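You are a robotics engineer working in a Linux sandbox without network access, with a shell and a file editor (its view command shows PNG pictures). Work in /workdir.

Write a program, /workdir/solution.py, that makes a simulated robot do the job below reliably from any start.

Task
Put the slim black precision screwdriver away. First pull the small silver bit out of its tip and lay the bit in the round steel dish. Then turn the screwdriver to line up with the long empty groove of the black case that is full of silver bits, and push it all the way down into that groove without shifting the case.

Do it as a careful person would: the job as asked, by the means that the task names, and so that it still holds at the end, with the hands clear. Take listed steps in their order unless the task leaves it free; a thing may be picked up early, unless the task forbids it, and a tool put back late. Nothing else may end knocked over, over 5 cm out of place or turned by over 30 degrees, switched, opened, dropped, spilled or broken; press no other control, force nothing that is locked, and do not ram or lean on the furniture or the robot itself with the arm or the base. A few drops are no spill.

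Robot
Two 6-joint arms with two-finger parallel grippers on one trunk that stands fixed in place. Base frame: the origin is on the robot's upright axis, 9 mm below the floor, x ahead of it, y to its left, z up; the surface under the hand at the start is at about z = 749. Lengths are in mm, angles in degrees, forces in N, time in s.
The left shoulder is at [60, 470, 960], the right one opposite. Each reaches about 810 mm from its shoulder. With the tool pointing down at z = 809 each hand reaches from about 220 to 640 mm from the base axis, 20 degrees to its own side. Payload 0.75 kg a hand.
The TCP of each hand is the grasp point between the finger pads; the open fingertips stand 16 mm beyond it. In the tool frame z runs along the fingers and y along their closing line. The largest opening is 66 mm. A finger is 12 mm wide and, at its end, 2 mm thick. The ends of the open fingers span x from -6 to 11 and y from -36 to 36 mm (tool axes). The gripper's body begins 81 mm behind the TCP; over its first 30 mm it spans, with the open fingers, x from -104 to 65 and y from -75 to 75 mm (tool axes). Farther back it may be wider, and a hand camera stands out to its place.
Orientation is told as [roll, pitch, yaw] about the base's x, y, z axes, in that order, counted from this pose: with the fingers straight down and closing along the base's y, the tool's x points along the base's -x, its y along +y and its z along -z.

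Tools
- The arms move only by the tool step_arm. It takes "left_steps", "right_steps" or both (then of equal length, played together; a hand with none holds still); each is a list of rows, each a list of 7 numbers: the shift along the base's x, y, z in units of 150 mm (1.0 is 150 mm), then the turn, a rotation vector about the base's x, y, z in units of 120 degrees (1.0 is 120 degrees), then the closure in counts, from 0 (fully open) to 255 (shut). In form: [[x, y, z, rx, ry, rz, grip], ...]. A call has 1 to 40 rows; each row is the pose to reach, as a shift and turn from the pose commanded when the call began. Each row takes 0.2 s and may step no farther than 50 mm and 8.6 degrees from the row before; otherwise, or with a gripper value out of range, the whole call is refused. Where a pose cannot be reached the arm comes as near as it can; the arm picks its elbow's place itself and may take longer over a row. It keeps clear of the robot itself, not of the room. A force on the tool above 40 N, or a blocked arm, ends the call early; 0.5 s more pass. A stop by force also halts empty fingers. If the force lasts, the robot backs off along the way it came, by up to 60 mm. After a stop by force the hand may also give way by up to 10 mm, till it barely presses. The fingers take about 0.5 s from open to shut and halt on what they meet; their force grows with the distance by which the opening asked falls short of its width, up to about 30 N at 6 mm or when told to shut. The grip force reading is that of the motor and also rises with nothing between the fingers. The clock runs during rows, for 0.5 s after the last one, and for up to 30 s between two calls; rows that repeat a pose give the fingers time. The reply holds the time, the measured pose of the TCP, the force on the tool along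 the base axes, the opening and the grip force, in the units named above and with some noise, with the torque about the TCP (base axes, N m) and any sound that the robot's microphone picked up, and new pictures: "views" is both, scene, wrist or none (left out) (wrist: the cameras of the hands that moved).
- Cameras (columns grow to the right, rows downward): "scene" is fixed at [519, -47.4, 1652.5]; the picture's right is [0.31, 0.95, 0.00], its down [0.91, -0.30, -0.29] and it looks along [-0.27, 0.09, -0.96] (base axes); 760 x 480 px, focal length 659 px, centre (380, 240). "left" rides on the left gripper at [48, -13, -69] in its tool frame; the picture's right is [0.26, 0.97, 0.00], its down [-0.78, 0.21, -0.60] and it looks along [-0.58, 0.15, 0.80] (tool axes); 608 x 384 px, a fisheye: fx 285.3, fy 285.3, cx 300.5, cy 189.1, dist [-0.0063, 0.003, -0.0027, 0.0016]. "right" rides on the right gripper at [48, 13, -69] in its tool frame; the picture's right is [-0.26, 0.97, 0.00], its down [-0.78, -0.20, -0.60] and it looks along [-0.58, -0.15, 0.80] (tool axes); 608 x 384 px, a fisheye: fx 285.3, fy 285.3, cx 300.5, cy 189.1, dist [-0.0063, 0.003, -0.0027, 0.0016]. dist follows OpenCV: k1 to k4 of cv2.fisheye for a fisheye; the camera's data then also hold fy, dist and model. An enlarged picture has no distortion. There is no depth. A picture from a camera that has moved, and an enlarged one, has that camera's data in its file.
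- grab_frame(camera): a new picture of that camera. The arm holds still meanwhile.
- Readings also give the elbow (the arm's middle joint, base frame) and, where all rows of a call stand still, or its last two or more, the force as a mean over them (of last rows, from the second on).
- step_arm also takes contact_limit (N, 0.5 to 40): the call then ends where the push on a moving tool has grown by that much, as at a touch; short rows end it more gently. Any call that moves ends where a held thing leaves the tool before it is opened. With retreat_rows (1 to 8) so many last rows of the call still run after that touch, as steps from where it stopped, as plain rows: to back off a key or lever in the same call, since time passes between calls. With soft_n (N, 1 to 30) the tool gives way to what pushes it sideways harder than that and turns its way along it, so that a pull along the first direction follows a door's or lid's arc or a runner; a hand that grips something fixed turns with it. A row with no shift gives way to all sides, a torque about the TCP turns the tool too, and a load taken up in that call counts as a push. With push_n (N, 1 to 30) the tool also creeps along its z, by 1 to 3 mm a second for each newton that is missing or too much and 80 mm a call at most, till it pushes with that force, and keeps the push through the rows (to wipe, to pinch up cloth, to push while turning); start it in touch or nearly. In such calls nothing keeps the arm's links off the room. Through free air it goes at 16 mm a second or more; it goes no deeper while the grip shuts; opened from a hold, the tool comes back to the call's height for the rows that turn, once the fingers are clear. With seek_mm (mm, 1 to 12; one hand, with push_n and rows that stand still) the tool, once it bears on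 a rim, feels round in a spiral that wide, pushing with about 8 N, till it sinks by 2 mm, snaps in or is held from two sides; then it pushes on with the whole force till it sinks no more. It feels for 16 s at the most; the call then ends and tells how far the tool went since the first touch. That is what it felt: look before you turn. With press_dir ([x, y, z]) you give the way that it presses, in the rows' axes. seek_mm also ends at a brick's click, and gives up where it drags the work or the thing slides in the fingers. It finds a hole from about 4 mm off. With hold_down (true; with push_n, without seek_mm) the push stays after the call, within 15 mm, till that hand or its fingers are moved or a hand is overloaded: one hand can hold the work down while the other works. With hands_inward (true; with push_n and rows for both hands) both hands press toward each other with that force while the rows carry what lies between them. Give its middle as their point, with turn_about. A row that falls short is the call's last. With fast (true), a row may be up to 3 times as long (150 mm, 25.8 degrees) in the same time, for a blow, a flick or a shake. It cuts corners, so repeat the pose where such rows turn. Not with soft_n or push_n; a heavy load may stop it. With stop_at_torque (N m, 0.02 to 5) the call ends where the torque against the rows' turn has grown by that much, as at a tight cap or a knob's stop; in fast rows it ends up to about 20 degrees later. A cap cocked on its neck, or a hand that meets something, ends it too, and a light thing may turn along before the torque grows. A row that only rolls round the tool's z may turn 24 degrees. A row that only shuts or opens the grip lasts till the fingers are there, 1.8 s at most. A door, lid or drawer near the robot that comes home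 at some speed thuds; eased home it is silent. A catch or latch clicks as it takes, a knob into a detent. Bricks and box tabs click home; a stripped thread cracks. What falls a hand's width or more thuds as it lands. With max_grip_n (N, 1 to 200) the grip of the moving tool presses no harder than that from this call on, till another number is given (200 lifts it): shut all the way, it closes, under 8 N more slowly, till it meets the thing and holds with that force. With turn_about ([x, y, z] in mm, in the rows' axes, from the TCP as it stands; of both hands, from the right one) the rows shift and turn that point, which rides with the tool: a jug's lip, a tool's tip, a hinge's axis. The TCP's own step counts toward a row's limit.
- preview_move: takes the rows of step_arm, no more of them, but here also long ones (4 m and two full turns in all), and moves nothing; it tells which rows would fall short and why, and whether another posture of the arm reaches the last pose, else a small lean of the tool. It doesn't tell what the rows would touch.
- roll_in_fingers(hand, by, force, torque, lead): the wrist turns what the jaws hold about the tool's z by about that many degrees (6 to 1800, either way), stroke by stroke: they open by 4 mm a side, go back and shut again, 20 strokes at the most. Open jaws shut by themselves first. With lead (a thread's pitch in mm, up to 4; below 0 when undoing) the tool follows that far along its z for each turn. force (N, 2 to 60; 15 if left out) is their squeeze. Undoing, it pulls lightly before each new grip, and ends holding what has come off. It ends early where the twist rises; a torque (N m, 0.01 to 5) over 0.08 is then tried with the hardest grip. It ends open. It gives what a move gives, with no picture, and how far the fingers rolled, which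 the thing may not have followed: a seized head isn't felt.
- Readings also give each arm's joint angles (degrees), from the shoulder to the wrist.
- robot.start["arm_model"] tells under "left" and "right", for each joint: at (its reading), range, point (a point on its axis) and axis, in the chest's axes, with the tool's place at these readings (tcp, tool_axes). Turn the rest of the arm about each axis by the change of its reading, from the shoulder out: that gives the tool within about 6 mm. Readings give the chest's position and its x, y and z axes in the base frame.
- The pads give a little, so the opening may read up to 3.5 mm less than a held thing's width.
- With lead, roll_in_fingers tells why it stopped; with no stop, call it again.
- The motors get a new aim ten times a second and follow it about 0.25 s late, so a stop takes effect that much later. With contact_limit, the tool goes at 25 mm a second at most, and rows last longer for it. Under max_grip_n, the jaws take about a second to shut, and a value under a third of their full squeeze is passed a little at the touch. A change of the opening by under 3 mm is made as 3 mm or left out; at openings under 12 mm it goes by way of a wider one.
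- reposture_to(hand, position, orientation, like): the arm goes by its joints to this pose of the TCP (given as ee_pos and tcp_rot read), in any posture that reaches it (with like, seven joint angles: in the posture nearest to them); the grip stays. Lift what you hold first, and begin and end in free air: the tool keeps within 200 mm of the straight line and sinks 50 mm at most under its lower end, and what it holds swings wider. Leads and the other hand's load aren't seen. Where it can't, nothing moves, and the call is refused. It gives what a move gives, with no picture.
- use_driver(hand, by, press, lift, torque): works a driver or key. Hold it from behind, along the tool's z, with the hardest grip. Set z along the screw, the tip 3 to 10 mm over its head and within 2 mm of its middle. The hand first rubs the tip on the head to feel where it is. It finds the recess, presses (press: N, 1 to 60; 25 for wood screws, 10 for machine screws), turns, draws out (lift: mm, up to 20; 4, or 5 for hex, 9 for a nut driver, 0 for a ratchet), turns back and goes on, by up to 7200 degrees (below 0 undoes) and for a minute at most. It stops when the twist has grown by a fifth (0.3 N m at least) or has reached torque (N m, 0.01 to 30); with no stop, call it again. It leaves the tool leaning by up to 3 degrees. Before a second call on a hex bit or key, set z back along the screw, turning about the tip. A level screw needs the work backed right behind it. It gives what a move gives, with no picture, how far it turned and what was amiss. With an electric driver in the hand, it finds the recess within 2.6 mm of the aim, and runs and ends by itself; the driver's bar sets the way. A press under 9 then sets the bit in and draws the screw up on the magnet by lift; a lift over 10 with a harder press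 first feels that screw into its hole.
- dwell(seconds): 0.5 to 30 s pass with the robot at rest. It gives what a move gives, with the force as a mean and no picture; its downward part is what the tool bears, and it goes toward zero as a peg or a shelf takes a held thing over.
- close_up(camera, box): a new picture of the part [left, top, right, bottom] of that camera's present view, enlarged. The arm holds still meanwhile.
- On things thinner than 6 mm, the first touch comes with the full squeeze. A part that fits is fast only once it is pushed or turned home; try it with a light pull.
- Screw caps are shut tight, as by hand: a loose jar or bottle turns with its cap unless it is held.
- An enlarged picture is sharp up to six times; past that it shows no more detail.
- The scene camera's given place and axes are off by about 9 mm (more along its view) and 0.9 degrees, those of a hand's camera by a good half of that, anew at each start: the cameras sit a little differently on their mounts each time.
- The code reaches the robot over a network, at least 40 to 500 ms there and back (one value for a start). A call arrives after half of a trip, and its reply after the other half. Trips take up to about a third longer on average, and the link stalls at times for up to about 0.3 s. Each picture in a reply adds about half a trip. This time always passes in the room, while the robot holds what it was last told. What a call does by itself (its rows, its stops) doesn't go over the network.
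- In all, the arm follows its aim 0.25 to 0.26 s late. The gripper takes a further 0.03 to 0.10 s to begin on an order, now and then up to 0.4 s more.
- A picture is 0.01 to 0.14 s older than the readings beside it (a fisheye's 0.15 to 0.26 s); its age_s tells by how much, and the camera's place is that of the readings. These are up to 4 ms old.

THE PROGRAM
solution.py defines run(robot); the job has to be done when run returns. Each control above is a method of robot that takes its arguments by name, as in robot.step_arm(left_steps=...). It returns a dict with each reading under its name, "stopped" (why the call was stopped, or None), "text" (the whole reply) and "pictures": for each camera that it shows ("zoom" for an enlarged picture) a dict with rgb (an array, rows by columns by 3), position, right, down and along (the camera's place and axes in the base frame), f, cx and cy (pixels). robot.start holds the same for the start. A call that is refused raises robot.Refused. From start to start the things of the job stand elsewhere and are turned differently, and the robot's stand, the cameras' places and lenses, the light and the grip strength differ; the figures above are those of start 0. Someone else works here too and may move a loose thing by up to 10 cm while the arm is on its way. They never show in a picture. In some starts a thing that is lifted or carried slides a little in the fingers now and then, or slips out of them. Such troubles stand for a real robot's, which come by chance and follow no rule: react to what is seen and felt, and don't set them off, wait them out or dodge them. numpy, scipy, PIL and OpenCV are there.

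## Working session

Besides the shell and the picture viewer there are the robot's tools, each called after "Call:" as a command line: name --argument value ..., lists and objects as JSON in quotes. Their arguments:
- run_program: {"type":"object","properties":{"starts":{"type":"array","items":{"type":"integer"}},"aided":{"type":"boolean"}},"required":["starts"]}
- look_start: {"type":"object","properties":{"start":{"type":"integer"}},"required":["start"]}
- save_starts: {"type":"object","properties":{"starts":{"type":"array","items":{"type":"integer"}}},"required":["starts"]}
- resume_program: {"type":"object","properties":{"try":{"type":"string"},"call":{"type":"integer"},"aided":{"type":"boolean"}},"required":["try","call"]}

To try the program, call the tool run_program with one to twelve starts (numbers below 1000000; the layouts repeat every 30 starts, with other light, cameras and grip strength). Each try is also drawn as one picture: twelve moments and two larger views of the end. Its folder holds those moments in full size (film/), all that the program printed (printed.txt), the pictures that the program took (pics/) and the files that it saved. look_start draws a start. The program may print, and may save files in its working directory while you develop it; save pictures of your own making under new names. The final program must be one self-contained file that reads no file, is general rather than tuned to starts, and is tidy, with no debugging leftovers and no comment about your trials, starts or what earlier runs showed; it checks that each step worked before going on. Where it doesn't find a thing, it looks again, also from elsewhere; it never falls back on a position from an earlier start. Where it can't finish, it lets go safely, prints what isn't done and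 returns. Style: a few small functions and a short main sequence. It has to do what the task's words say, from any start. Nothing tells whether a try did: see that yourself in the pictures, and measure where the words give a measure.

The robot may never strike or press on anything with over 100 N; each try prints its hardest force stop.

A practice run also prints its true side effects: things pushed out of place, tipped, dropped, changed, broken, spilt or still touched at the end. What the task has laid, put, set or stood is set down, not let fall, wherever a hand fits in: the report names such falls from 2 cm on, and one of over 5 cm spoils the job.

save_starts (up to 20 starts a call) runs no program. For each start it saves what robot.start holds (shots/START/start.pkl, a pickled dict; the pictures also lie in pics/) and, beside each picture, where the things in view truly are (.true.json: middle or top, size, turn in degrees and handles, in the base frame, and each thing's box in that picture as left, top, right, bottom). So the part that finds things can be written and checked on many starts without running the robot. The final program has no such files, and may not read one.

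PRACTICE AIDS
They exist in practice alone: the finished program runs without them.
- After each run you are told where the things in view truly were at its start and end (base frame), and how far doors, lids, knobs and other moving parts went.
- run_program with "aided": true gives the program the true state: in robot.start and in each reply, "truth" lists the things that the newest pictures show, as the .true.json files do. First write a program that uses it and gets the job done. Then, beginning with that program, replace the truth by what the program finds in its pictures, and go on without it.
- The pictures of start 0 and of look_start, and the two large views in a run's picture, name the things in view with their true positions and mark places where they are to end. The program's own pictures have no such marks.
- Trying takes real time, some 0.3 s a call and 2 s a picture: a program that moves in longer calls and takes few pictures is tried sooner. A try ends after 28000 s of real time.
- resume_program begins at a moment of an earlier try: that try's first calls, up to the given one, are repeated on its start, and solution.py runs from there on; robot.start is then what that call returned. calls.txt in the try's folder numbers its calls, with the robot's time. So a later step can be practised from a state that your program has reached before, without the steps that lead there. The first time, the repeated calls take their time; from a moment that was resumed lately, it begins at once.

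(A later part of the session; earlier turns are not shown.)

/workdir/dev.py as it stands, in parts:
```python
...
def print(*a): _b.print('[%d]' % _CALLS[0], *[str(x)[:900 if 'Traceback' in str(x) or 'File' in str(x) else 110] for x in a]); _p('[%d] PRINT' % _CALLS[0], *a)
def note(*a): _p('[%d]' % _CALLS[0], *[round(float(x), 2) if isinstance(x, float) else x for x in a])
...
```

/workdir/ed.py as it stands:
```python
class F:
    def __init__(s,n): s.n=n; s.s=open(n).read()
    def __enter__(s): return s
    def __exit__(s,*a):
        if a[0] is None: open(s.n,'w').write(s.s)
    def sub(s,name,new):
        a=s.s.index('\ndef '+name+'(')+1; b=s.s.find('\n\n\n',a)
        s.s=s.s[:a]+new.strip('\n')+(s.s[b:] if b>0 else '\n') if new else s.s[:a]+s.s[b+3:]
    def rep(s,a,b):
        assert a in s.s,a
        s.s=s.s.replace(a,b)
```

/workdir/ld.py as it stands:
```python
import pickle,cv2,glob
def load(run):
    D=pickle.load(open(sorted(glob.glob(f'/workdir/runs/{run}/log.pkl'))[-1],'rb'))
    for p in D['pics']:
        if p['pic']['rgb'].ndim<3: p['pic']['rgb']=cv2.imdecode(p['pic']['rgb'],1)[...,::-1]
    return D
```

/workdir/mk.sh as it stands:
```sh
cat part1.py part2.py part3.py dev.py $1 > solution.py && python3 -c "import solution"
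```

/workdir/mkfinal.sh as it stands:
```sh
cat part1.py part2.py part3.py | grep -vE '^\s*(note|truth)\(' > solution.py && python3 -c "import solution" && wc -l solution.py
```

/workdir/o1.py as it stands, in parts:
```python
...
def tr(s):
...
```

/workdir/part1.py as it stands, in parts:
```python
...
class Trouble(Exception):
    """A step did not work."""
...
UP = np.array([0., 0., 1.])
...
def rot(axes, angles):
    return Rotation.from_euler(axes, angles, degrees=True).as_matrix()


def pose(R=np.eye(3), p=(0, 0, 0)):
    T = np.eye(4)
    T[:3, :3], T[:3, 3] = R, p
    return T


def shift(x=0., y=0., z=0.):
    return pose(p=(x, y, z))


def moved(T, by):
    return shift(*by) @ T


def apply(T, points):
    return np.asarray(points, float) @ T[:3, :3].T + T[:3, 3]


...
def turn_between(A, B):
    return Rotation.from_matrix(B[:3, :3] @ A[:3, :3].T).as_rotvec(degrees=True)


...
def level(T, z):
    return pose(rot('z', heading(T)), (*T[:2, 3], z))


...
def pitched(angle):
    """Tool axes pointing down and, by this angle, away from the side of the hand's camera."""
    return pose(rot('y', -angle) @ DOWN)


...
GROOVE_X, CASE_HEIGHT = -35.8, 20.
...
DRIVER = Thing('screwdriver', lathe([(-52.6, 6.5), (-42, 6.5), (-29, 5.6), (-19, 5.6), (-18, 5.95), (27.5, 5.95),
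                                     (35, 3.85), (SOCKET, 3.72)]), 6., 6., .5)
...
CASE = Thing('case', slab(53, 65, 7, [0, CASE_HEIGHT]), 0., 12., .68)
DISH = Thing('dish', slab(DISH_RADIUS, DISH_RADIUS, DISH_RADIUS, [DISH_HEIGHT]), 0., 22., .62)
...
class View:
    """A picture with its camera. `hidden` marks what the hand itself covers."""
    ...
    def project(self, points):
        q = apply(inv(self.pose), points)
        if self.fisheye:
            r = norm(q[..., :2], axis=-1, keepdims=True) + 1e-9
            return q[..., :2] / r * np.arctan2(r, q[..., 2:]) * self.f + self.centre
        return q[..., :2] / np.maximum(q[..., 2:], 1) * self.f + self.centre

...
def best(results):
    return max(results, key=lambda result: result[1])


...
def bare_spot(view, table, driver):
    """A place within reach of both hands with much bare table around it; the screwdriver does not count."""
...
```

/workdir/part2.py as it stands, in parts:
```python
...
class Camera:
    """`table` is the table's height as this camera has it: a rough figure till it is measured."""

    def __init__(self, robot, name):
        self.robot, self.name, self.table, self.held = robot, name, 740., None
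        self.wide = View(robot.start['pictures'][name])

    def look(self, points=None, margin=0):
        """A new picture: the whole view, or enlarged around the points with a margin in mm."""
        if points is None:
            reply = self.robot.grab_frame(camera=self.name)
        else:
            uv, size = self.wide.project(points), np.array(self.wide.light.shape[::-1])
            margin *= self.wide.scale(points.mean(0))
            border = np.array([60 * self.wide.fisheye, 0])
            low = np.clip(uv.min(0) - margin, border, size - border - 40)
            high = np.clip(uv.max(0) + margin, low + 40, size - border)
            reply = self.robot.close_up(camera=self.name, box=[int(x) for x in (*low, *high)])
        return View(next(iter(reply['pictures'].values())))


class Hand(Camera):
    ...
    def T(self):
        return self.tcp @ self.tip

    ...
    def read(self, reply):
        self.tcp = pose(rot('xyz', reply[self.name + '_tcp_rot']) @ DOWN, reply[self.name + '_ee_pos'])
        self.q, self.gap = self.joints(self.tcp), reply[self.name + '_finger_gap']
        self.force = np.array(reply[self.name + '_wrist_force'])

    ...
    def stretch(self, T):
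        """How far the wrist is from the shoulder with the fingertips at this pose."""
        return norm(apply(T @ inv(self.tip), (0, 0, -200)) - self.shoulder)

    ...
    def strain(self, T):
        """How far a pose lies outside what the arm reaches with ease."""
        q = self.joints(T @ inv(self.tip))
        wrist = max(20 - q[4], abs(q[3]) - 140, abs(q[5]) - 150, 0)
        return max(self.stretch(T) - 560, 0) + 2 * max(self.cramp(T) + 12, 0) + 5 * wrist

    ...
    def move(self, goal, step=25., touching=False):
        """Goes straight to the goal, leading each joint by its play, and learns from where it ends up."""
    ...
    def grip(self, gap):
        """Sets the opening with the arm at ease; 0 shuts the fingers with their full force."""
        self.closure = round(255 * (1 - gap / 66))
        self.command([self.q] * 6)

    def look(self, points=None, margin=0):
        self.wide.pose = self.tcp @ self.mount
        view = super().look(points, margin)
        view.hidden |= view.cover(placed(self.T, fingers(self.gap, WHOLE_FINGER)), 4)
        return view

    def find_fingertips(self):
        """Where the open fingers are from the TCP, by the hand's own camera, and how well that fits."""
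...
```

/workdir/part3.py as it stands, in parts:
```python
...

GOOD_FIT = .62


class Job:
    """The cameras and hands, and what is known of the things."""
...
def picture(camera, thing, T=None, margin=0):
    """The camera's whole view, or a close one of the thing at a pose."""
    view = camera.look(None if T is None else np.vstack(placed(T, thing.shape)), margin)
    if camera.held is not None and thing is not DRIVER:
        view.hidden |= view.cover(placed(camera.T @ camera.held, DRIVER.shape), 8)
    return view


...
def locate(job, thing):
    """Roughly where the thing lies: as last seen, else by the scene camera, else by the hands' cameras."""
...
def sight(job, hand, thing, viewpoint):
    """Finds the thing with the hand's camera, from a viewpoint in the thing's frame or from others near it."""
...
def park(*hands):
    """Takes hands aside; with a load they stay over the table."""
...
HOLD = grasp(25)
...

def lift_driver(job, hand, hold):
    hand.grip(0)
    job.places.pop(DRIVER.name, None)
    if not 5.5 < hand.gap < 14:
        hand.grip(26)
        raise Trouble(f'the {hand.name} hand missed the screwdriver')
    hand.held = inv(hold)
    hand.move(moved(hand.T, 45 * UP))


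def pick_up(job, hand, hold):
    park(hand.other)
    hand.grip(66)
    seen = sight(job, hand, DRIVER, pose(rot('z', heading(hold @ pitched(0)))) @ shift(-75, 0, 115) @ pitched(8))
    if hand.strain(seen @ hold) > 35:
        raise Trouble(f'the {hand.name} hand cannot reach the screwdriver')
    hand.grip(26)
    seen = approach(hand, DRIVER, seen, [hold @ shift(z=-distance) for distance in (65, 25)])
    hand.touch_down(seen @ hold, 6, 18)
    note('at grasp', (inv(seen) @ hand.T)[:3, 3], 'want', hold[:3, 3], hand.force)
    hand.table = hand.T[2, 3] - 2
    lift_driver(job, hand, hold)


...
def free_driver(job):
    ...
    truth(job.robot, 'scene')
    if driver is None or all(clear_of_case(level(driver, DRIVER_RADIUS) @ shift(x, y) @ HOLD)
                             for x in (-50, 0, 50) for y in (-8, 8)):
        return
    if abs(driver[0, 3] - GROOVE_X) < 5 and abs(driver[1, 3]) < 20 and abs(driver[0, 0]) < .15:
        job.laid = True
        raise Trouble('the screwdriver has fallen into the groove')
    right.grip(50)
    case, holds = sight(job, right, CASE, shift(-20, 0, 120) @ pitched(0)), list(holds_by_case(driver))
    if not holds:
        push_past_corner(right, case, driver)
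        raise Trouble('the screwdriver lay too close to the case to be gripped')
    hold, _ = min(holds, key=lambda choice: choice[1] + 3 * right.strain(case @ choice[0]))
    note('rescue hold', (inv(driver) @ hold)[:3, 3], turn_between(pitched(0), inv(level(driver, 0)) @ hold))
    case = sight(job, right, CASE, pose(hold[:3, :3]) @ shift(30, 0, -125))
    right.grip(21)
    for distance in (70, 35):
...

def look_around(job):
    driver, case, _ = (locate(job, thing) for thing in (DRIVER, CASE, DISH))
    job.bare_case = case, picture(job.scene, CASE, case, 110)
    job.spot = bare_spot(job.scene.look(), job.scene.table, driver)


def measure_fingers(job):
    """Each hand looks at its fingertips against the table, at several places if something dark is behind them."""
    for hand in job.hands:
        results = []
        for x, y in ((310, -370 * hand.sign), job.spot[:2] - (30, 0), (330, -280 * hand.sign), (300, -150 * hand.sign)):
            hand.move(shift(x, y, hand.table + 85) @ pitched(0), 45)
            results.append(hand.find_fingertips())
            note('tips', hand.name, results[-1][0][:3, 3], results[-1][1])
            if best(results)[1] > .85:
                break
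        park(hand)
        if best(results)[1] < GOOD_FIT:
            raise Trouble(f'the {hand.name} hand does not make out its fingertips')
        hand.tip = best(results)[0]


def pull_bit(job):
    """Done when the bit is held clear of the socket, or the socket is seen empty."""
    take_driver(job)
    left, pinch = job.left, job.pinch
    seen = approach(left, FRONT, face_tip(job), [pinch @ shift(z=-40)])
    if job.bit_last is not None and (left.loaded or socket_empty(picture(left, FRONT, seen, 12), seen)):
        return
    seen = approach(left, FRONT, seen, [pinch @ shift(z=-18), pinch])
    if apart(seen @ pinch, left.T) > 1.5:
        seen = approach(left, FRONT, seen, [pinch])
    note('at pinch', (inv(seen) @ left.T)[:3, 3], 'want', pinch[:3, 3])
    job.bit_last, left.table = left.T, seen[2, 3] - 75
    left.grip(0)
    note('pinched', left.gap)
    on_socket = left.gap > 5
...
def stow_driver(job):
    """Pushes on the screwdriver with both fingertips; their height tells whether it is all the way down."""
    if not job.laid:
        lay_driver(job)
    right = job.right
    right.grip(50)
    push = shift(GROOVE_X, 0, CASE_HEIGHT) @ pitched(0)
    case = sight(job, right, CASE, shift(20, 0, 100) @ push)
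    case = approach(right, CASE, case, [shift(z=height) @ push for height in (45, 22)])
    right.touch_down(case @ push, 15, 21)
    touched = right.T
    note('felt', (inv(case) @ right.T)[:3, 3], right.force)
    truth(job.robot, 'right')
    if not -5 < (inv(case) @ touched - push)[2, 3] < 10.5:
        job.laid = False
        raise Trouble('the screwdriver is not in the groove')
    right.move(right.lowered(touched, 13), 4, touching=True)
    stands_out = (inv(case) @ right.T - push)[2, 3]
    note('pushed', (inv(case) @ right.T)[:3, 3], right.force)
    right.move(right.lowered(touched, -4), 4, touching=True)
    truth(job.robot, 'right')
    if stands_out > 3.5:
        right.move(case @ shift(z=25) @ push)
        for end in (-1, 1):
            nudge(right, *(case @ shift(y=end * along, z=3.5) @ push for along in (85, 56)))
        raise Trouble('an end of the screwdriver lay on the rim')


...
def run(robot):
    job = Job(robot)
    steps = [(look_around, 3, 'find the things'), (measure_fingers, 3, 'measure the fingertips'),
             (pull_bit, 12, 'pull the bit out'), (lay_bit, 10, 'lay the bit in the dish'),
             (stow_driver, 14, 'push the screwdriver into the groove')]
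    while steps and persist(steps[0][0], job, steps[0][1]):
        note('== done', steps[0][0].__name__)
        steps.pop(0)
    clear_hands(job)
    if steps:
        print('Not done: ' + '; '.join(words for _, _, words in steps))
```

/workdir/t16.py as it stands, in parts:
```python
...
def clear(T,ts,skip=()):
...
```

```bash
cd /workdir && grep -c "tips" runs/03*/notes.txt | awk -F: '$2>2' ; grep -h "tips" runs/0[23]*/notes.txt | awk '{print $NF}' | sort -n | head -12 | tr '\n' ' '; echo; grep -h "pushed" runs/03*/notes.txt | sed 's/.*pushed//' | head -40
cat > o2.py <<'P'
import pickle,glob,re,json
exec(open('part1.py').read()); exec(open('part2.py').read()); note=lambda *a:0
exec(open('part3.py').read())
exec(open('o1.py').read().split('for s in (0,30')[0])
from ld import load
class R: start=pickle.load(open('shots/0/start.pkl','rb'))
job=Job(R); done=set()
for f in sorted(glob.glob('runs/*_start*/log.pkl'),reverse=True):
    s=int(re.search(r'start(\d+)',f)[1])
    if s%30 in done or f<'runs/015': continue
    D=load(f.split('/')[1]); T=tr(s%30)
    calls={x['call']:x for x in D['log'] if 'call' in x}
    sc=[(i,p) for i,p in enumerate(D['pics']) if p['call'] in calls and calls[p['call']]['fn']=='grab_frame' and calls[p['call']]['kw']['camera']=='scene']
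    fits={}
    for e in D['log']:
        if 'n' in e and e['n']<12 and e['q']>fits.get(e['thing'],(0,.7))[1]: fits[e['thing']]=(e['T'],e['q'])
    if not sc or len(fits)<3 or sc[0][1]['call']>6: continue
    done.add(s%30)
    v=View(sc[0][1]['pic']); err=np.append(T['case']-fits['case'][0][:2,3],0)
    v.pose=moved(v.pose,err); case,drv,dish=(moved(fits[k][0],err) for k in ('case','screwdriver','dish'))
    spot=bare_spot(v,740,drv); case=level(case,740)
    out=[]
    for turn in (-20,0,20,40,60,80):
        d=pose(rot('z',turn),(*spot[:2],746)); pts=apply(d,np.outer(np.linspace(-54,66,13),(1,0,0)))
        q=apply(inv(case),pts); c=np.maximum(abs(q[:,0])-53,abs(q[:,1])-65).min(); dd=norm((pts-dish[:3,3])[:,:2],axis=1).min()-52
        out.append('%3.0f/%3.0f s%2.0f,%2.0f'%(c,dd,job.left.strain(d@HOLD),job.right.strain(d@HOLD@shift(z=-25))))
    print('%2d'%(s%30),spot[:2],'H' if job.right.strain(level(drv,740)@HOLD)>8 else ' ',' | '.join(out))
P
python3 o2.py | sort -n
```

```text
runs/032_start56/notes.txt:5
runs/035_start66/notes.txt:5
runs/038_start108/notes.txt:5
0.43 0.69 0.75 0.77 0.77 0.78 0.78 0.78 0.81 0.82 0.82 0.82 
 [-35.1   0.5  20.1] [ 6.2  8.3 25.1]
 [-34.5   1.8  21.3] [-12.7 -12.6   2.8]
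 [-37.   -1.4  20.7] [ 6.2  9.5 19.4]
 [-37.1  -1.1  23.1] [ -9.3 -13.9   3.2]
 [-34.3   1.1  20.3] [11.  12.  15.6]
 [-35.2   0.5  23.2] [-15.  -17.7   2.7]
 [-36.    0.2  20.1] [ 9.3  8.9 20.1]
 [-35.1   0.2  22.3] [-13.2 -11.2   1.9]
 [-35.3   1.7  21.3] [16.4 19.1  3.1]
 [-35.8  -0.5  20.9] [-18.6 -19.5   3.7]
 [-35.1   1.5  20.3] [ 4.1  4.  22.8]
 [-34.3   2.2  23.6] [ -9.  -11.6   3.2]
 [-33.9   0.9  20.4] [ 6.6  7.  27.6]
 [-33.3   2.8  24.6] [-10.4 -12.2   2. ]
 [-34.5   0.4  21. ] [ 6.2  6.3 24.6]
 [-34.6   1.   24.6] [-12.8 -11.9   3.4]
 [-35.9   0.1  19.9] [ 7.9  8.6 26.3]
 [-35.7  -0.9  23.4] [-11.  -12.1   2.3]
 [-36.1  -0.5  19.6] [ 4.8  5.8 22.1]
 [-35.6   0.   22.3] [-10.7 -10.8   2.4]
 [-34.6   2.   20.5] [ 5.4  6.5 18.6]
 [-33.8   2.3  23.3] [-10.9 -12.8   0.9]
 [-36.5   0.6  20.3] [ 4.6  5.1 22.7]
 [-36.1   0.8  23.2] [ -8.9 -11.    2.2]
 [-35.2   0.9  20.4] [ 5.9  7.6 24.5]
 [-35.7   1.1  21.5] [-9.1 -7.8  1.6]
 [-36.    1.7  21.1] [ 5.4  7.7 21. ]
 [-35.5  -0.   22.9] [ -9.3 -13.4   2.7]
 [-35.6   1.3  21.2] [ 4.4  4.  24.2]
 [-33.5   2.1  25. ] [-10.9  -9.    2.9]
 [-35.5   0.3  19.9] [ 8.3  7.9 24.5]
 [-35.2   1.4  24. ] [-11.4 -13.5   4.6]
 [-35.1   0.6  20.1] [ 7.1  8.3 26.4]
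 [-34.7   1.5  22.7] [-10.1 -10.2   3.6]
 [-34.8   1.6  21.3] [ 4.3  4.1 21.6]
 [-34.7   1.8  25.2] [-9.8 -9.8  3.3]
 [-34.8   0.4  20.4] [ 7.1  7.  22.8]
 [-34.9   1.2  24.3] [-11.9 -12.1   2.5]
 [-35.5  -0.1  19.8] [ 8.1  8.9 21.1]
 [-34.    0.7  23.2] [-13.2 -13.7   2. ]
 0 [337.  34.] H  72/ 78 s 0, 9 |  73/ 55 s 0, 0 |  68/ 37 s 0, 0 |  61/ 29 s 0, 0 |  50/ 34 s 9, 0 |  38/ 51 s34, 0
 1 [338.  12.]    60/169 s 0, 0 |  66/183 s 0, 0 |  68/170 s 0, 0 |  67/148 s 0, 0 |  65/129 s31, 0 |  58/118 s55, 0
 2 [306.  63.] H  29/283 s 0,47 |  48/267 s12,33 |  58/246 s 0,19 |  67/228 s 0, 0 |  74/219 s 0, 0 |  85/218 s 0, 0
 3 [340.  10.] H  37/159 s 0, 0 |  54/169 s 0, 0 |  61/153 s 0, 0 |  68/131 s 2, 0 |  75/113 s33, 0 |  82/104 s57, 0
 4 [340.  10.]    91/183 s 0, 0 |  84/174 s 0, 0 |  77/151 s 0, 0 |  72/132 s 2, 0 |  62/120 s33, 0 |  47/118 s57, 0
 5 [318.   8.]    61/ 84 s 0, 0 |  67/ 62 s 0, 9 |  69/ 43 s 0, 0 |  70/ 33 s 0, 0 |  72/ 37 s27, 0 |  64/ 52 s50, 0
 6 [313.  34.] H  28/145 s 0, 7 |  47/131 s 0,18 |  58/109 s 0, 4 |  68/ 90 s 0, 0 |  82/ 80 s 0, 0 |  82/ 82 s23, 0
 7 [332.  38.] H  68/218 s 0,11 |  70/197 s 0, 0 |  69/176 s 0, 0 |  65/161 s 0, 0 |  61/154 s 5, 0 |  51/157 s29, 0
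 8 [340.  12.]    77/ 94 s 0, 0 |  70/ 97 s 0, 0 |  62/ 82 s 0, 0 |  57/ 60 s 1, 0 |  49/ 42 s31, 0 |  33/ 33 s55, 0
 9 [322.  36.] H  57/231 s 0, 6 |  63/208 s 0, 0 |  68/188 s 0, 0 |  71/175 s 0, 0 |  73/170 s 2, 0 |  66/175 s26, 0
10 [340.  10.]    79/ 96 s 0, 0 |  80/ 89 s 0, 0 |  80/ 68 s 0, 0 |  79/ 47 s 2, 0 |  77/ 33 s33, 0 |  68/ 31 s57, 0
11 [331.  44.] H  78/119 s 0,16 |  72/112 s 0, 0 |  65/ 91 s 0, 0 |  59/ 70 s 0, 0 |  49/ 56 s 0, 0 |  34/ 54 s23, 0
12 [340.  10.] H  55/152 s 0, 0 |  64/146 s 0, 0 |  68/123 s 0, 0 |  73/103 s 2, 0 |  78/ 90 s33, 0 |  71/ 87 s57, 0
13 [340.  10.] H  60/100 s 0, 0 |  69/ 79 s 0, 0 |  77/ 63 s 0, 0 |  83/ 58 s 2, 0 |  88/ 65 s33, 0 |  81/ 81 s57, 0
14 [346.  10.] H  31/260 s 0, 0 |  34/259 s 0, 0 |  52/236 s 0, 0 |  67/216 s 4, 0 |  85/203 s35, 0 |  88/198 s59, 0
15 [352.  10.] H  73/192 s 0, 0 |  86/170 s 0, 0 |  91/152 s 0, 0 |  98/142 s 7, 0 | 106/142 s37, 0 | 103/152 s62, 0
16 [301.  90.] H  40/205 s 9,82 |  51/203 s21,57 |  55/181 s 9,28 |  56/161 s 0, 8 |  58/147 s 0, 4 |  57/142 s 1, 0
17 [302.  44.] H  33/224 s 6,34 |  34/204 s18,39 |  43/183 s 6,25 |  60/167 s 0, 5 |  78/160 s 0, 1 |  97/163 s11, 0
18 [328.  51.] H  24/289 s 0,22 |  23/266 s 0, 0 |  30/246 s 0, 0 |  45/232 s 0, 0 |  64/226 s 0, 0 |  87/230 s15, 0
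19 [301.  72.] H  11/ 71 s 9,64 |  24/ 88 s21,42 |  37/ 92 s 9,28 |  50/ 78 s 0, 8 |  59/ 55 s 0, 4 |  74/ 37 s 0, 0
20 [340.  10.]    88/112 s 0, 0 |  90/ 89 s 0, 0 |  92/ 72 s 0, 0 |  92/ 63 s 2, 0 |  91/ 66 s33, 0 |  81/ 80 s57, 0
21 [340.  22.] H  68/116 s 0, 0 |  67/116 s 0, 0 |  66/ 97 s 0, 0 |  65/ 75 s 0, 0 |  64/ 59 s22, 0 |  52/ 52 s46, 0
22 [328.  64.] H  77/110 s 0,35 |  69/128 s 0, 0 |  64/134 s 0, 0 |  57/118 s 0, 0 |  51/ 95 s 0, 0 |  36/ 78 s 3, 0
23 [302.  88.] H  31/220 s 6,78 |  48/197 s18,53 |  57/178 s 6,25 |  63/166 s 0, 5 |  71/164 s 0, 1 |  79/172 s 0, 0
24 [322.  76.] H  67/135 s 0,45 |  69/153 s 0, 7 |  65/152 s 0, 0 |  61/131 s 0, 0 |  54/110 s 0, 0 |  43/ 95 s 0, 0
25 [340.  10.]    92/154 s 0, 0 |  95/157 s 0, 0 |  96/137 s 0, 0 |  98/116 s 2, 0 | 100/100 s33, 0 |  91/ 93 s57, 0
26 [302.  40.] H  30/242 s 6,31 |  30/231 s18,39 |  47/209 s 6,25 |  59/191 s 0, 5 |  76/179 s 0, 1 |  95/177 s14, 0
27 [356.  10.] H  37/267 s 0, 0 |  53/244 s 0, 0 |  68/225 s 0, 0 |  80/213 s 8, 0 |  93/209 s39, 0 |  95/216 s64, 0
28 [342.  26.] H  29/280 s 0, 2 |  30/287 s 0, 0 |  39/265 s 0, 0 |  55/245 s 0, 0 |  76/230 s19, 0 |  91/223 s44, 0
29 [332.  39.] H  70/ 95 s 0,12 |  69/ 73 s 0, 0 |  65/ 53 s 0, 0 |  61/ 41 s 0, 0 |  54/ 41 s 3, 0 |  42/ 54 s28, 0
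```

```bash
cd /workdir && cp part2.py part2_v1.py && cp part3.py part3_v1.py && python3 - <<'P'
from ed import F
with F('part2.py') as f:
    f.rep('''    """`table` is the table's height as this camera has it: a rough figure till it is measured."""
''','''    """`table` is the table's height for this camera, rough till it is measured; `offset` corrects its place."""
''')
    f.rep('''        self.wide = View(robot.start['pictures'][name])
''','''        self.wide, self.offset = View(robot.start['pictures'][name]), np.zeros(3)
''')
    f.rep("uv, size = self.wide.project(points), np","uv, size = self.wide.project(points - self.offset), np")
    f.rep('''        return View(next(iter(reply['pictures'].values())))
''','''        view = View(next(iter(reply['pictures'].values())))
        view.pose = moved(view.pose, self.offset)
        return view
''')
with F('part3.py') as f:
    f.rep("GOOD_FIT = .62\n","GOOD_FIT = .62\nOVER_CASE = shift(-20, 0, 120) @ pitched(0)\n")
    f.rep("sight(job, right, CASE, shift(-20, 0, 120) @ pitched(0))","sight(job, right, CASE, OVER_CASE)")
    f.sub('lift_driver','''
def lift_driver(hand, hold):
    hand.grip(0)
    if not 5.5 < hand.gap < 14:
        hand.grip(26)
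        raise Trouble(f'the {hand.name} hand missed the screwdriver')
    hand.held = inv(hold)
    hand.move(moved(hand.T, 45 * UP))
''')
    f.rep("lift_driver(job, ","lift_driver(")
    f.rep('''cannot reach the screwdriver')
    hand.grip(26)
''','''cannot reach the screwdriver')
    del job.places[DRIVER.name]
    hand.grip(26)
''')
    f.sub('look_around','')
    f.sub('measure_fingers','''
def measure_fingers(job):
    """Each hand looks at its fingertips against the table, at several places if they do not show well."""
    park(*job.hands)
    for hand in job.hands:
        results = []
        for x, side in ((310, 370), (310, 60), (330, 280), (300, 150)):
            hand.move(shift(x, -side * hand.sign, hand.table + 85) @ pitched(0), 45)
            results.append(hand.find_fingertips())
            note('tips', hand.name, results[-1][0][:3, 3], results[-1][1])
            if best(results)[1] > .85:
                break
        park(hand)
        if best(results)[1] < GOOD_FIT:
            raise Trouble(f'the {hand.name} hand does not make out its fingertips')
        hand.tip = best(results)[0]


def look_around(job):
    """The scene camera's place is less sure than a hand's, so it is shifted till the two agree on the case."""
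    by_hand = sight(job, job.right, CASE, OVER_CASE)
    job.places.clear()
    error = (by_hand - locate(job, CASE))[:3, 3] * (1, 1, 0)
    job.scene.offset += error
    job.places[CASE.name] = moved(job.places[CASE.name], error)
    driver, case, _ = (locate(job, thing) for thing in (DRIVER, CASE, DISH))
    job.bare_case = case, picture(job.scene, CASE, case, 110)
    job.spot = bare_spot(job.scene.look(), job.scene.table, driver)
    note('scene error', error, 'spot', job.spot)
''')
    f.rep('''    push = shift(GROOVE_X, 0, CASE_HEIGHT) @ pitched(0)
    case = sight(job, right, CASE, shift(20, 0, 100) @ push)
''','''    case, groove = sight(job, right, CASE, OVER_CASE), shift(GROOVE_X, 0, CASE_HEIGHT)
    push = groove @ pitched(min((0, 10, 20), key=lambda lean: right.strain(case @ groove @ pitched(lean)) + lean))
    note('lean', turn_between(pitched(0), push), right.stretch(case @ push))
''')
    f.rep("(look_around, 3, 'find the things'), (measure_fingers, 3, 'measure the fingertips'),","(measure_fingers, 3, 'measure the fingertips'), (look_around, 3, 'find the things'),")
P
sh mk.sh; grep -n "places" part3.py
```

```text
16:        self.places = {}        # where each thing was last seen
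33:    """Searches a camera's whole view for the thing, then the places where it is expected; None if it is not there."""
56:    if thing.name not in job.places:
67:        job.places[thing.name] = T
68:    return job.places[thing.name]
79:            job.places[thing.name] = T
81:    del job.places[thing.name]
161:    del job.places[DRIVER.name]
179:    job.places[DRIVER.name], hand.held = hand.T @ hand.held, None
255:    if DRIVER.name not in job.places:
365:    """Each hand looks at its fingertips against the table, at several places if they do not show well."""
384:    job.places.clear()
387:    job.places[CASE.name] = moved(job.places[CASE.name], error)
455:    job.places[CASE.name] = case
```

Call:
run_program --starts '[108,109,78,79]'

```text
start 108: the program ran to its end; ended at 483 s after 291 calls; force stops 0; side effects: none; picture: runs/039_start108/film.png
truly, at the start (base frame, mm): precision screwdriver middle [503.0, 147.0, 737.0], turned 12.0 degrees; steel parts dish middle [494.0, 367.0, 746.0], turned 43.0 degrees; bit case groove top [426.0, -8.0, 738.0], turned 171.0 degrees; nut socket bit middle [439.0, -63.0, 752.0], turned 171.0 degrees; thick hex bit middle [441.0, -52.0, 752.0], turned 171.0 degrees; thin hex bit middle [443.0, -41.0, 752.0], turned 171.0 degrees; nut socket bit middle [454.0, -65.0, 752.0], turned 171.0 degrees; flat-tip bit middle [444.0, -30.0, 752.0], turned 171.0 degrees; thick hex bit middle [455.0, -54.0, 752.0], turned 171.0 degrees; pointed bit middle [446.0, -20.0, 752.0], turned 171.0 degrees; nut socket bit middle [447.0, -9.0, 752.0], turned 171.0 degrees; thin hex bit middle [457.0, -43.0, 752.0], turned 171.0 degrees; nut socket bit middle [468.0, -67.0, 752.0], turned 171.0 degrees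; flat-tip bit middle [459.0, -33.0, 752.0], turned 171.0 degrees; checker test button middle [627.0, 271.0, 759.0], slid to -0.0 (shut 0.0, open 2.0); pointed bit middle [460.0, -22.0, 752.0], turned 171.0 degrees
truly, at the end (base frame, mm): precision screwdriver middle [426.0, -9.0, 745.0], turned 173.0 degrees; steel parts dish middle [494.0, 367.0, 746.0], turned 43.0 degrees; bit case groove top [426.0, -9.0, 738.0], turned 171.0 degrees; cross-head bit middle [494.0, 366.0, 747.0], turned -167.0 degrees; motor driver board middle [564.0, 516.0, 736.0], turned 6.0 degrees; soldering iron stand middle [599.0, 610.0, 754.0], turned 6.0 degrees; brass tip cleaner middle [520.0, 772.0, 743.0], turned 6.0 degrees; solder reel middle [556.0, 712.0, 742.0], turned 26.0 degrees
truly, parts that move: checker test button slides from 0 (shut) to 2 (open) mm: -0 at the start, -0 to -0 on the way, -0 at the end; charger start button slides from 0 (shut) to 2 (open) mm: -0 at the start, -0 to -0 on the way, -0 at the end; kitchen scale tare button slides from 0 (shut) to 2 (open) mm: -0 at the start, -0 to -0 on the way, -0 at the end
[51] pull_bit: the left arm was stopped: stopped in row 4 (left hand): the held thing left the tool; the commanded 
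[79] pull_bit: the left arm was stopped: stopped in row 6 (left hand): the held thing left the tool; the commanded 
[147] pull_bit: the right arm was stopped: stopped in row 7 (right hand): the held thing left the tool; the commande

start 109: the program ran to its end; ended at 256 s after 179 calls; force stops 0; side effects: none; picture: runs/039_start109/film.png
truly, at the start (base frame, mm): precision screwdriver middle [457.0, 135.0, 741.0], turned 12.0 degrees; steel parts dish middle [269.0, 215.0, 749.0], turned -89.0 degrees; bit case groove top [381.0, -21.0, 741.0], turned 171.0 degrees; checker test button middle [581.0, 259.0, 762.0], slid to -0.0 (shut 0.0, open 2.0); nut socket bit middle [394.0, -75.0, 756.0], turned 172.0 degrees; pointed bit middle [408.0, 22.0, 756.0], turned 171.0 degrees; thick hex bit middle [395.0, -64.0, 756.0], turned 172.0 degrees; pointed bit middle [423.0, 20.0, 756.0], turned 172.0 degrees; thin hex bit middle [397.0, -54.0, 756.0], turned 172.0 degrees; nut socket bit middle [408.0, -77.0, 755.0], turned 172.0 degrees; flat-tip bit middle [398.0, -43.0, 756.0], turned 172.0 degrees; pointed bit middle [437.0, 18.0, 756.0], turned 172.0 degrees; thick hex bit middle [410.0, -67.0, 756.0], turned 172.0 degrees; pointed bit middle [400.0, -32.0, 756.0], turned 172.0 degrees; nut socket bit middle [402.0, -21.0, 755.0], turned 172.0 degrees; thin hex bit middle [411.0, -56.0, 756.0], turned 172.0 degrees
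truly, at the end (base frame, mm): precision screwdriver middle [381.0, -21.0, 748.0], turned 81.0 degrees; steel parts dish middle [271.0, 214.0, 749.0], turned -89.0 degrees; bit case groove top [380.0, -21.0, 741.0], turned 172.0 degrees; motor driver board middle [517.0, 504.0, 740.0], turned 6.0 degrees; cross-head bit middle [266.0, 209.0, 750.0], turned 161.0 degrees; soldering iron stand middle [552.0, 598.0, 758.0], turned 6.0 degrees; brass tip cleaner middle [473.0, 760.0, 748.0], turned 6.0 degrees; soldering iron middle [583.0, 602.0, 769.0], turned 10.0 degrees; charger start button middle [623.0, 420.0, 762.0], slid to -0.0 (shut 0.0, open 2.0); battery charger middle [634.0, 451.0, 750.0], turned 6.0 degrees; solder wick spool middle [543.0, 765.0, 738.0], turned 56.0 degrees
truly, parts that move: checker test button slides from 0 (shut) to 2 (open) mm: -0 at the start, -0 to -0 on the way, -0 at the end; charger start button slides from 0 (shut) to 2 (open) mm: -0 at the start, -0 to -0 on the way, -0 at the end

start 78: the program ran to its end; ended at 257 s after 186 calls; force stops 0; side effects: none; picture: runs/039_start78/film.png
truly, at the start (base frame, mm): precision screwdriver middle [503.0, 147.0, 737.0], turned 12.0 degrees; steel parts dish middle [494.0, 367.0, 746.0], turned 43.0 degrees; bit case groove top [426.0, -8.0, 738.0], turned 171.0 degrees; nut socket bit middle [439.0, -63.0, 752.0], turned 171.0 degrees; thick hex bit middle [441.0, -52.0, 752.0], turned 171.0 degrees; nut socket bit middle [454.0, -65.0, 752.0], turned 171.0 degrees; thin hex bit middle [443.0, -41.0, 752.0], turned 171.0 degrees; flat-tip bit middle [444.0, -30.0, 752.0], turned 171.0 degrees; thick hex bit middle [455.0, -54.0, 752.0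], turned 171.0 degrees; pointed bit middle [446.0, -20.0, 752.0], turned 171.0 degrees; thin hex bit middle [457.0, -43.0, 752.0], turned 171.0 degrees; nut socket bit middle [447.0, -9.0, 752.0], turned 171.0 degrees; nut socket bit middle [468.0, -67.0, 752.0], turned 171.0 degrees; flat-tip bit middle [458.0, -33.0, 752.0], turned 171.0 degrees; thick hex bit middle [470.0, -56.0, 752.0], turned 171.0 degrees; pointed bit middle [460.0, -22.0, 752.0], turned 171.0 degrees
truly, at the end (base frame, mm): precision screwdriver middle [425.0, -10.0, 745.0], turned 171.0 degrees; steel parts dish middle [494.0, 367.0, 746.0], turned 43.0 degrees; bit case groove top [427.0, -9.0, 738.0], turned 171.0 degrees; cross-head bit middle [497.0, 366.0, 747.0], turned 19.0 degrees; motor driver board middle [564.0, 516.0, 736.0], turned 6.0 degrees; soldering iron stand middle [599.0, 610.0, 754.0], turned 6.0 degrees
truly, parts that move: checker test button slides from 0 (shut) to 2 (open) mm: -0 at the start, -0 to -0 on the way, -0 at the end; charger start button slides from 0 (shut) to 2 (open) mm: -0 at the start, -0 to -0 on the way, -0 at the end; kitchen scale tare button slides from 0 (shut) to 2 (open) mm: -0 at the start, -0 to -0 on the way, -0 at the end

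start 79: the program ran to its end; ended at 277 s after 186 calls; force stops 0; side effects: none; picture: runs/039_start79/film.png
truly, at the start (base frame, mm): precision screwdriver middle [457.0, 135.0, 741.0], turned 12.0 degrees; steel parts dish middle [269.0, 215.0, 749.0], turned -89.0 degrees; bit case groove top [381.0, -21.0, 741.0], turned 171.0 degrees; nut socket bit middle [394.0, -75.0, 756.0], turned 172.0 degrees; thick hex bit middle [395.0, -64.0, 756.0], turned 172.0 degrees; thin hex bit middle [397.0, -54.0, 756.0], turned 172.0 degrees; flat-tip bit middle [398.0, -43.0, 756.0], turned 172.0 degrees; nut socket bit middle [408.0, -77.0, 755.0], turned 172.0 degrees; pointed bit middle [400.0, -32.0, 756.0], turned 172.0 degrees; nut socket bit middle [402.0, -21.0, 755.0], turned 172.0 degrees; thick hex bit middle [410.0, -67.0, 756.0], turned 172.0 degrees; thin hex bit middle [411.0, -56.0, 756.0], turned 172.0 degrees; flat-tip bit middle [413.0, -45.0, 756.0], turned 172.0 degrees; thick hex bit middle [403.0, -11.0, 756.0], turned 172.0 degrees; pointed bit middle [414.0, -34.0, 756.0], turned 172.0 degrees; nut socket bit middle [416.0, -23.0, 755.0], turned 172.0 degrees
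truly, at the end (base frame, mm): precision screwdriver middle [382.0, -21.0, 748.0], turned 170.0 degrees; steel parts dish middle [269.0, 215.0, 749.0], turned -89.0 degrees; bit case groove top [381.0, -21.0, 741.0], turned 171.0 degrees; cross-head bit middle [265.0, 211.0, 750.0], turned 158.0 degrees; charger start button middle [623.0, 420.0, 762.0], slid to -0.0 (shut 0.0, open 2.0); battery charger middle [634.0, 451.0, 750.0], turned 6.0 degrees
truly, parts that move: checker test button slides from 0 (shut) to 2 (open) mm: -0 at the start, -0 to -0 on the way, -0 at the end; charger start button slides from 0 (shut) to 2 (open) mm: -0 at the start, -0 to -0 on the way, -0 at the end
```

View /workdir/runs/039_start109/film.png

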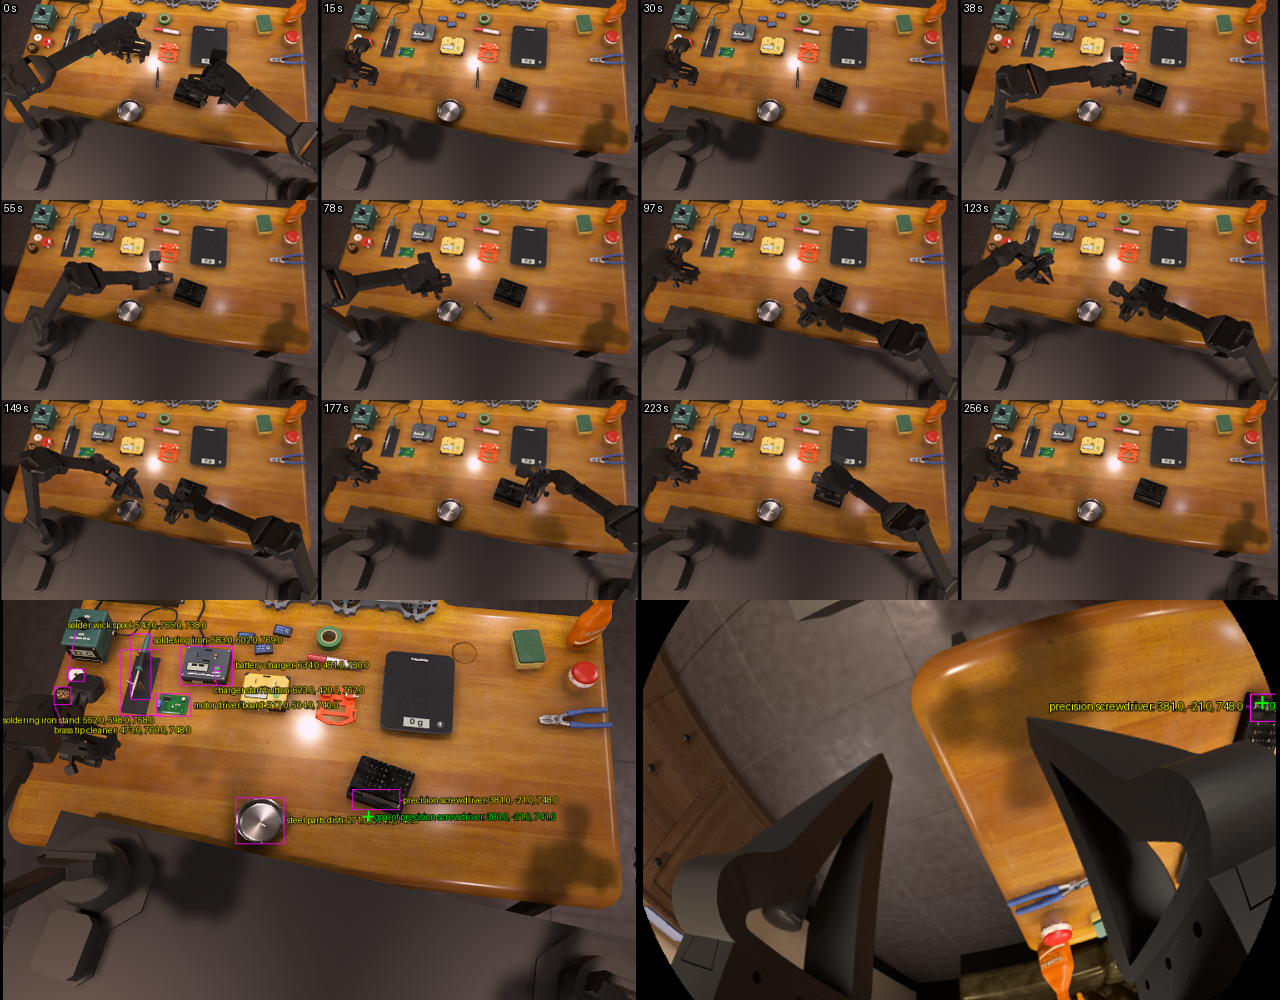

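```bash
cd /workdir && for s in 108 109 78 79; do echo == $s; grep -E "scene error|lean|pushed|felt|tips|SOUND|in dish" runs/039_start$s/notes.txt | cut -c1-140; done
```

```text
== 108
[4] tips left [3.8 3.4 5.6] 0.89
[7] tips right [ 8.8 -2.9 10.6] 0.86
[26] scene error [ -7.7 -17.1   0. ] spot [331.   34.5 740. ]
[79] SOUND heard: thud
[147] SOUND heard: thud
[209] SOUND heard: pop
[223] in dish 3.0 [-0.3 -0.5 -1.7]
[268] lean [  0. -20.   0.] 560.47
[287] felt [-36.9  -0.8  20.1] [0.8 2.1 6.8]
[288] pushed [-37.3  -1.1  20.6] [ 7.7 12.3 11.6]
== 109
[4] tips left [ 3.3  4.5 15.6] 0.91
[7] tips right [ 4.7  1.  19.5] 0.93
[23] scene error [-38.8  13.9  -0. ] spot [301.  81. 740.]
[97] SOUND heard: pop
[111] in dish 3.0 [ 0.9 -1.8  1.6]
[151] lean [0. 0. 0.] 554.37
[175] felt [-35.9  -0.9  20.4] [-3.7 -3.8  9.8]
[176] pushed [-36.1  -1.2  21.1] [ 7.1  9.4 14.3]
== 78
[4] tips left [13.6  1.2 11.4] 0.87
[7] tips right [-1.2 -1.8 28. ] 0.96
[23] scene error [ 2.3 -4.6  0. ] spot [349.  66. 740.]
[112] SOUND heard: pop
[131] in dish 3.1 [ 0.1  0.9 -2.5]
[162] lean [  0. -20.   0.] 560.94
[182] felt [-36.9   0.6  20.7] [ 9.2 19.4  9.3]
[183] pushed [-38.7   1.   21. ] [ 5.4 12.3 11.3]
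== 79
[4] tips left [ 6.6 -1.8 16.5] 0.92
[7] tips right [ 5.8  1.3 13.9] 0.92
[26] scene error [-4.9 -0.6  0. ] spot [301.  90. 740.]
[104] SOUND heard: pop
[118] in dish 2.9 [ 1.2 -0.5  1.4]
[161] lean [0. 0. 0.] 552.68
[182] felt [-35.6   0.8  20. ] [12.5 16.6 10.5]
[183] pushed [-35.1   1.4  20.3] [ 9.  11.8 17.3]
```

```bash
cd /workdir && sh mkfinal.sh && cp solution.py final_v2.py && awk 'length>120' solution.py; grep -nE "note\(|truth|pickle|open\(" solution.py; python3 -m pyflakes solution.py 2>&1 | head; ls runs | sed 's/.*start//' | sort -n | uniq | tr '\n' ' '
```

```text
1187 solution.py
python3.13: No module named pyflakes
0 1 2 3 4 5 8 10 11 13 20 25 27 31 32 33 36 37 39 42 44 45 46 47 48 49 51 52 53 54 55 56 57 58 59 60 61 62 63 64 65 66 67 68 69 70 71 73 78 79 102 104 105 106 107 108 109 110 111 112 
```

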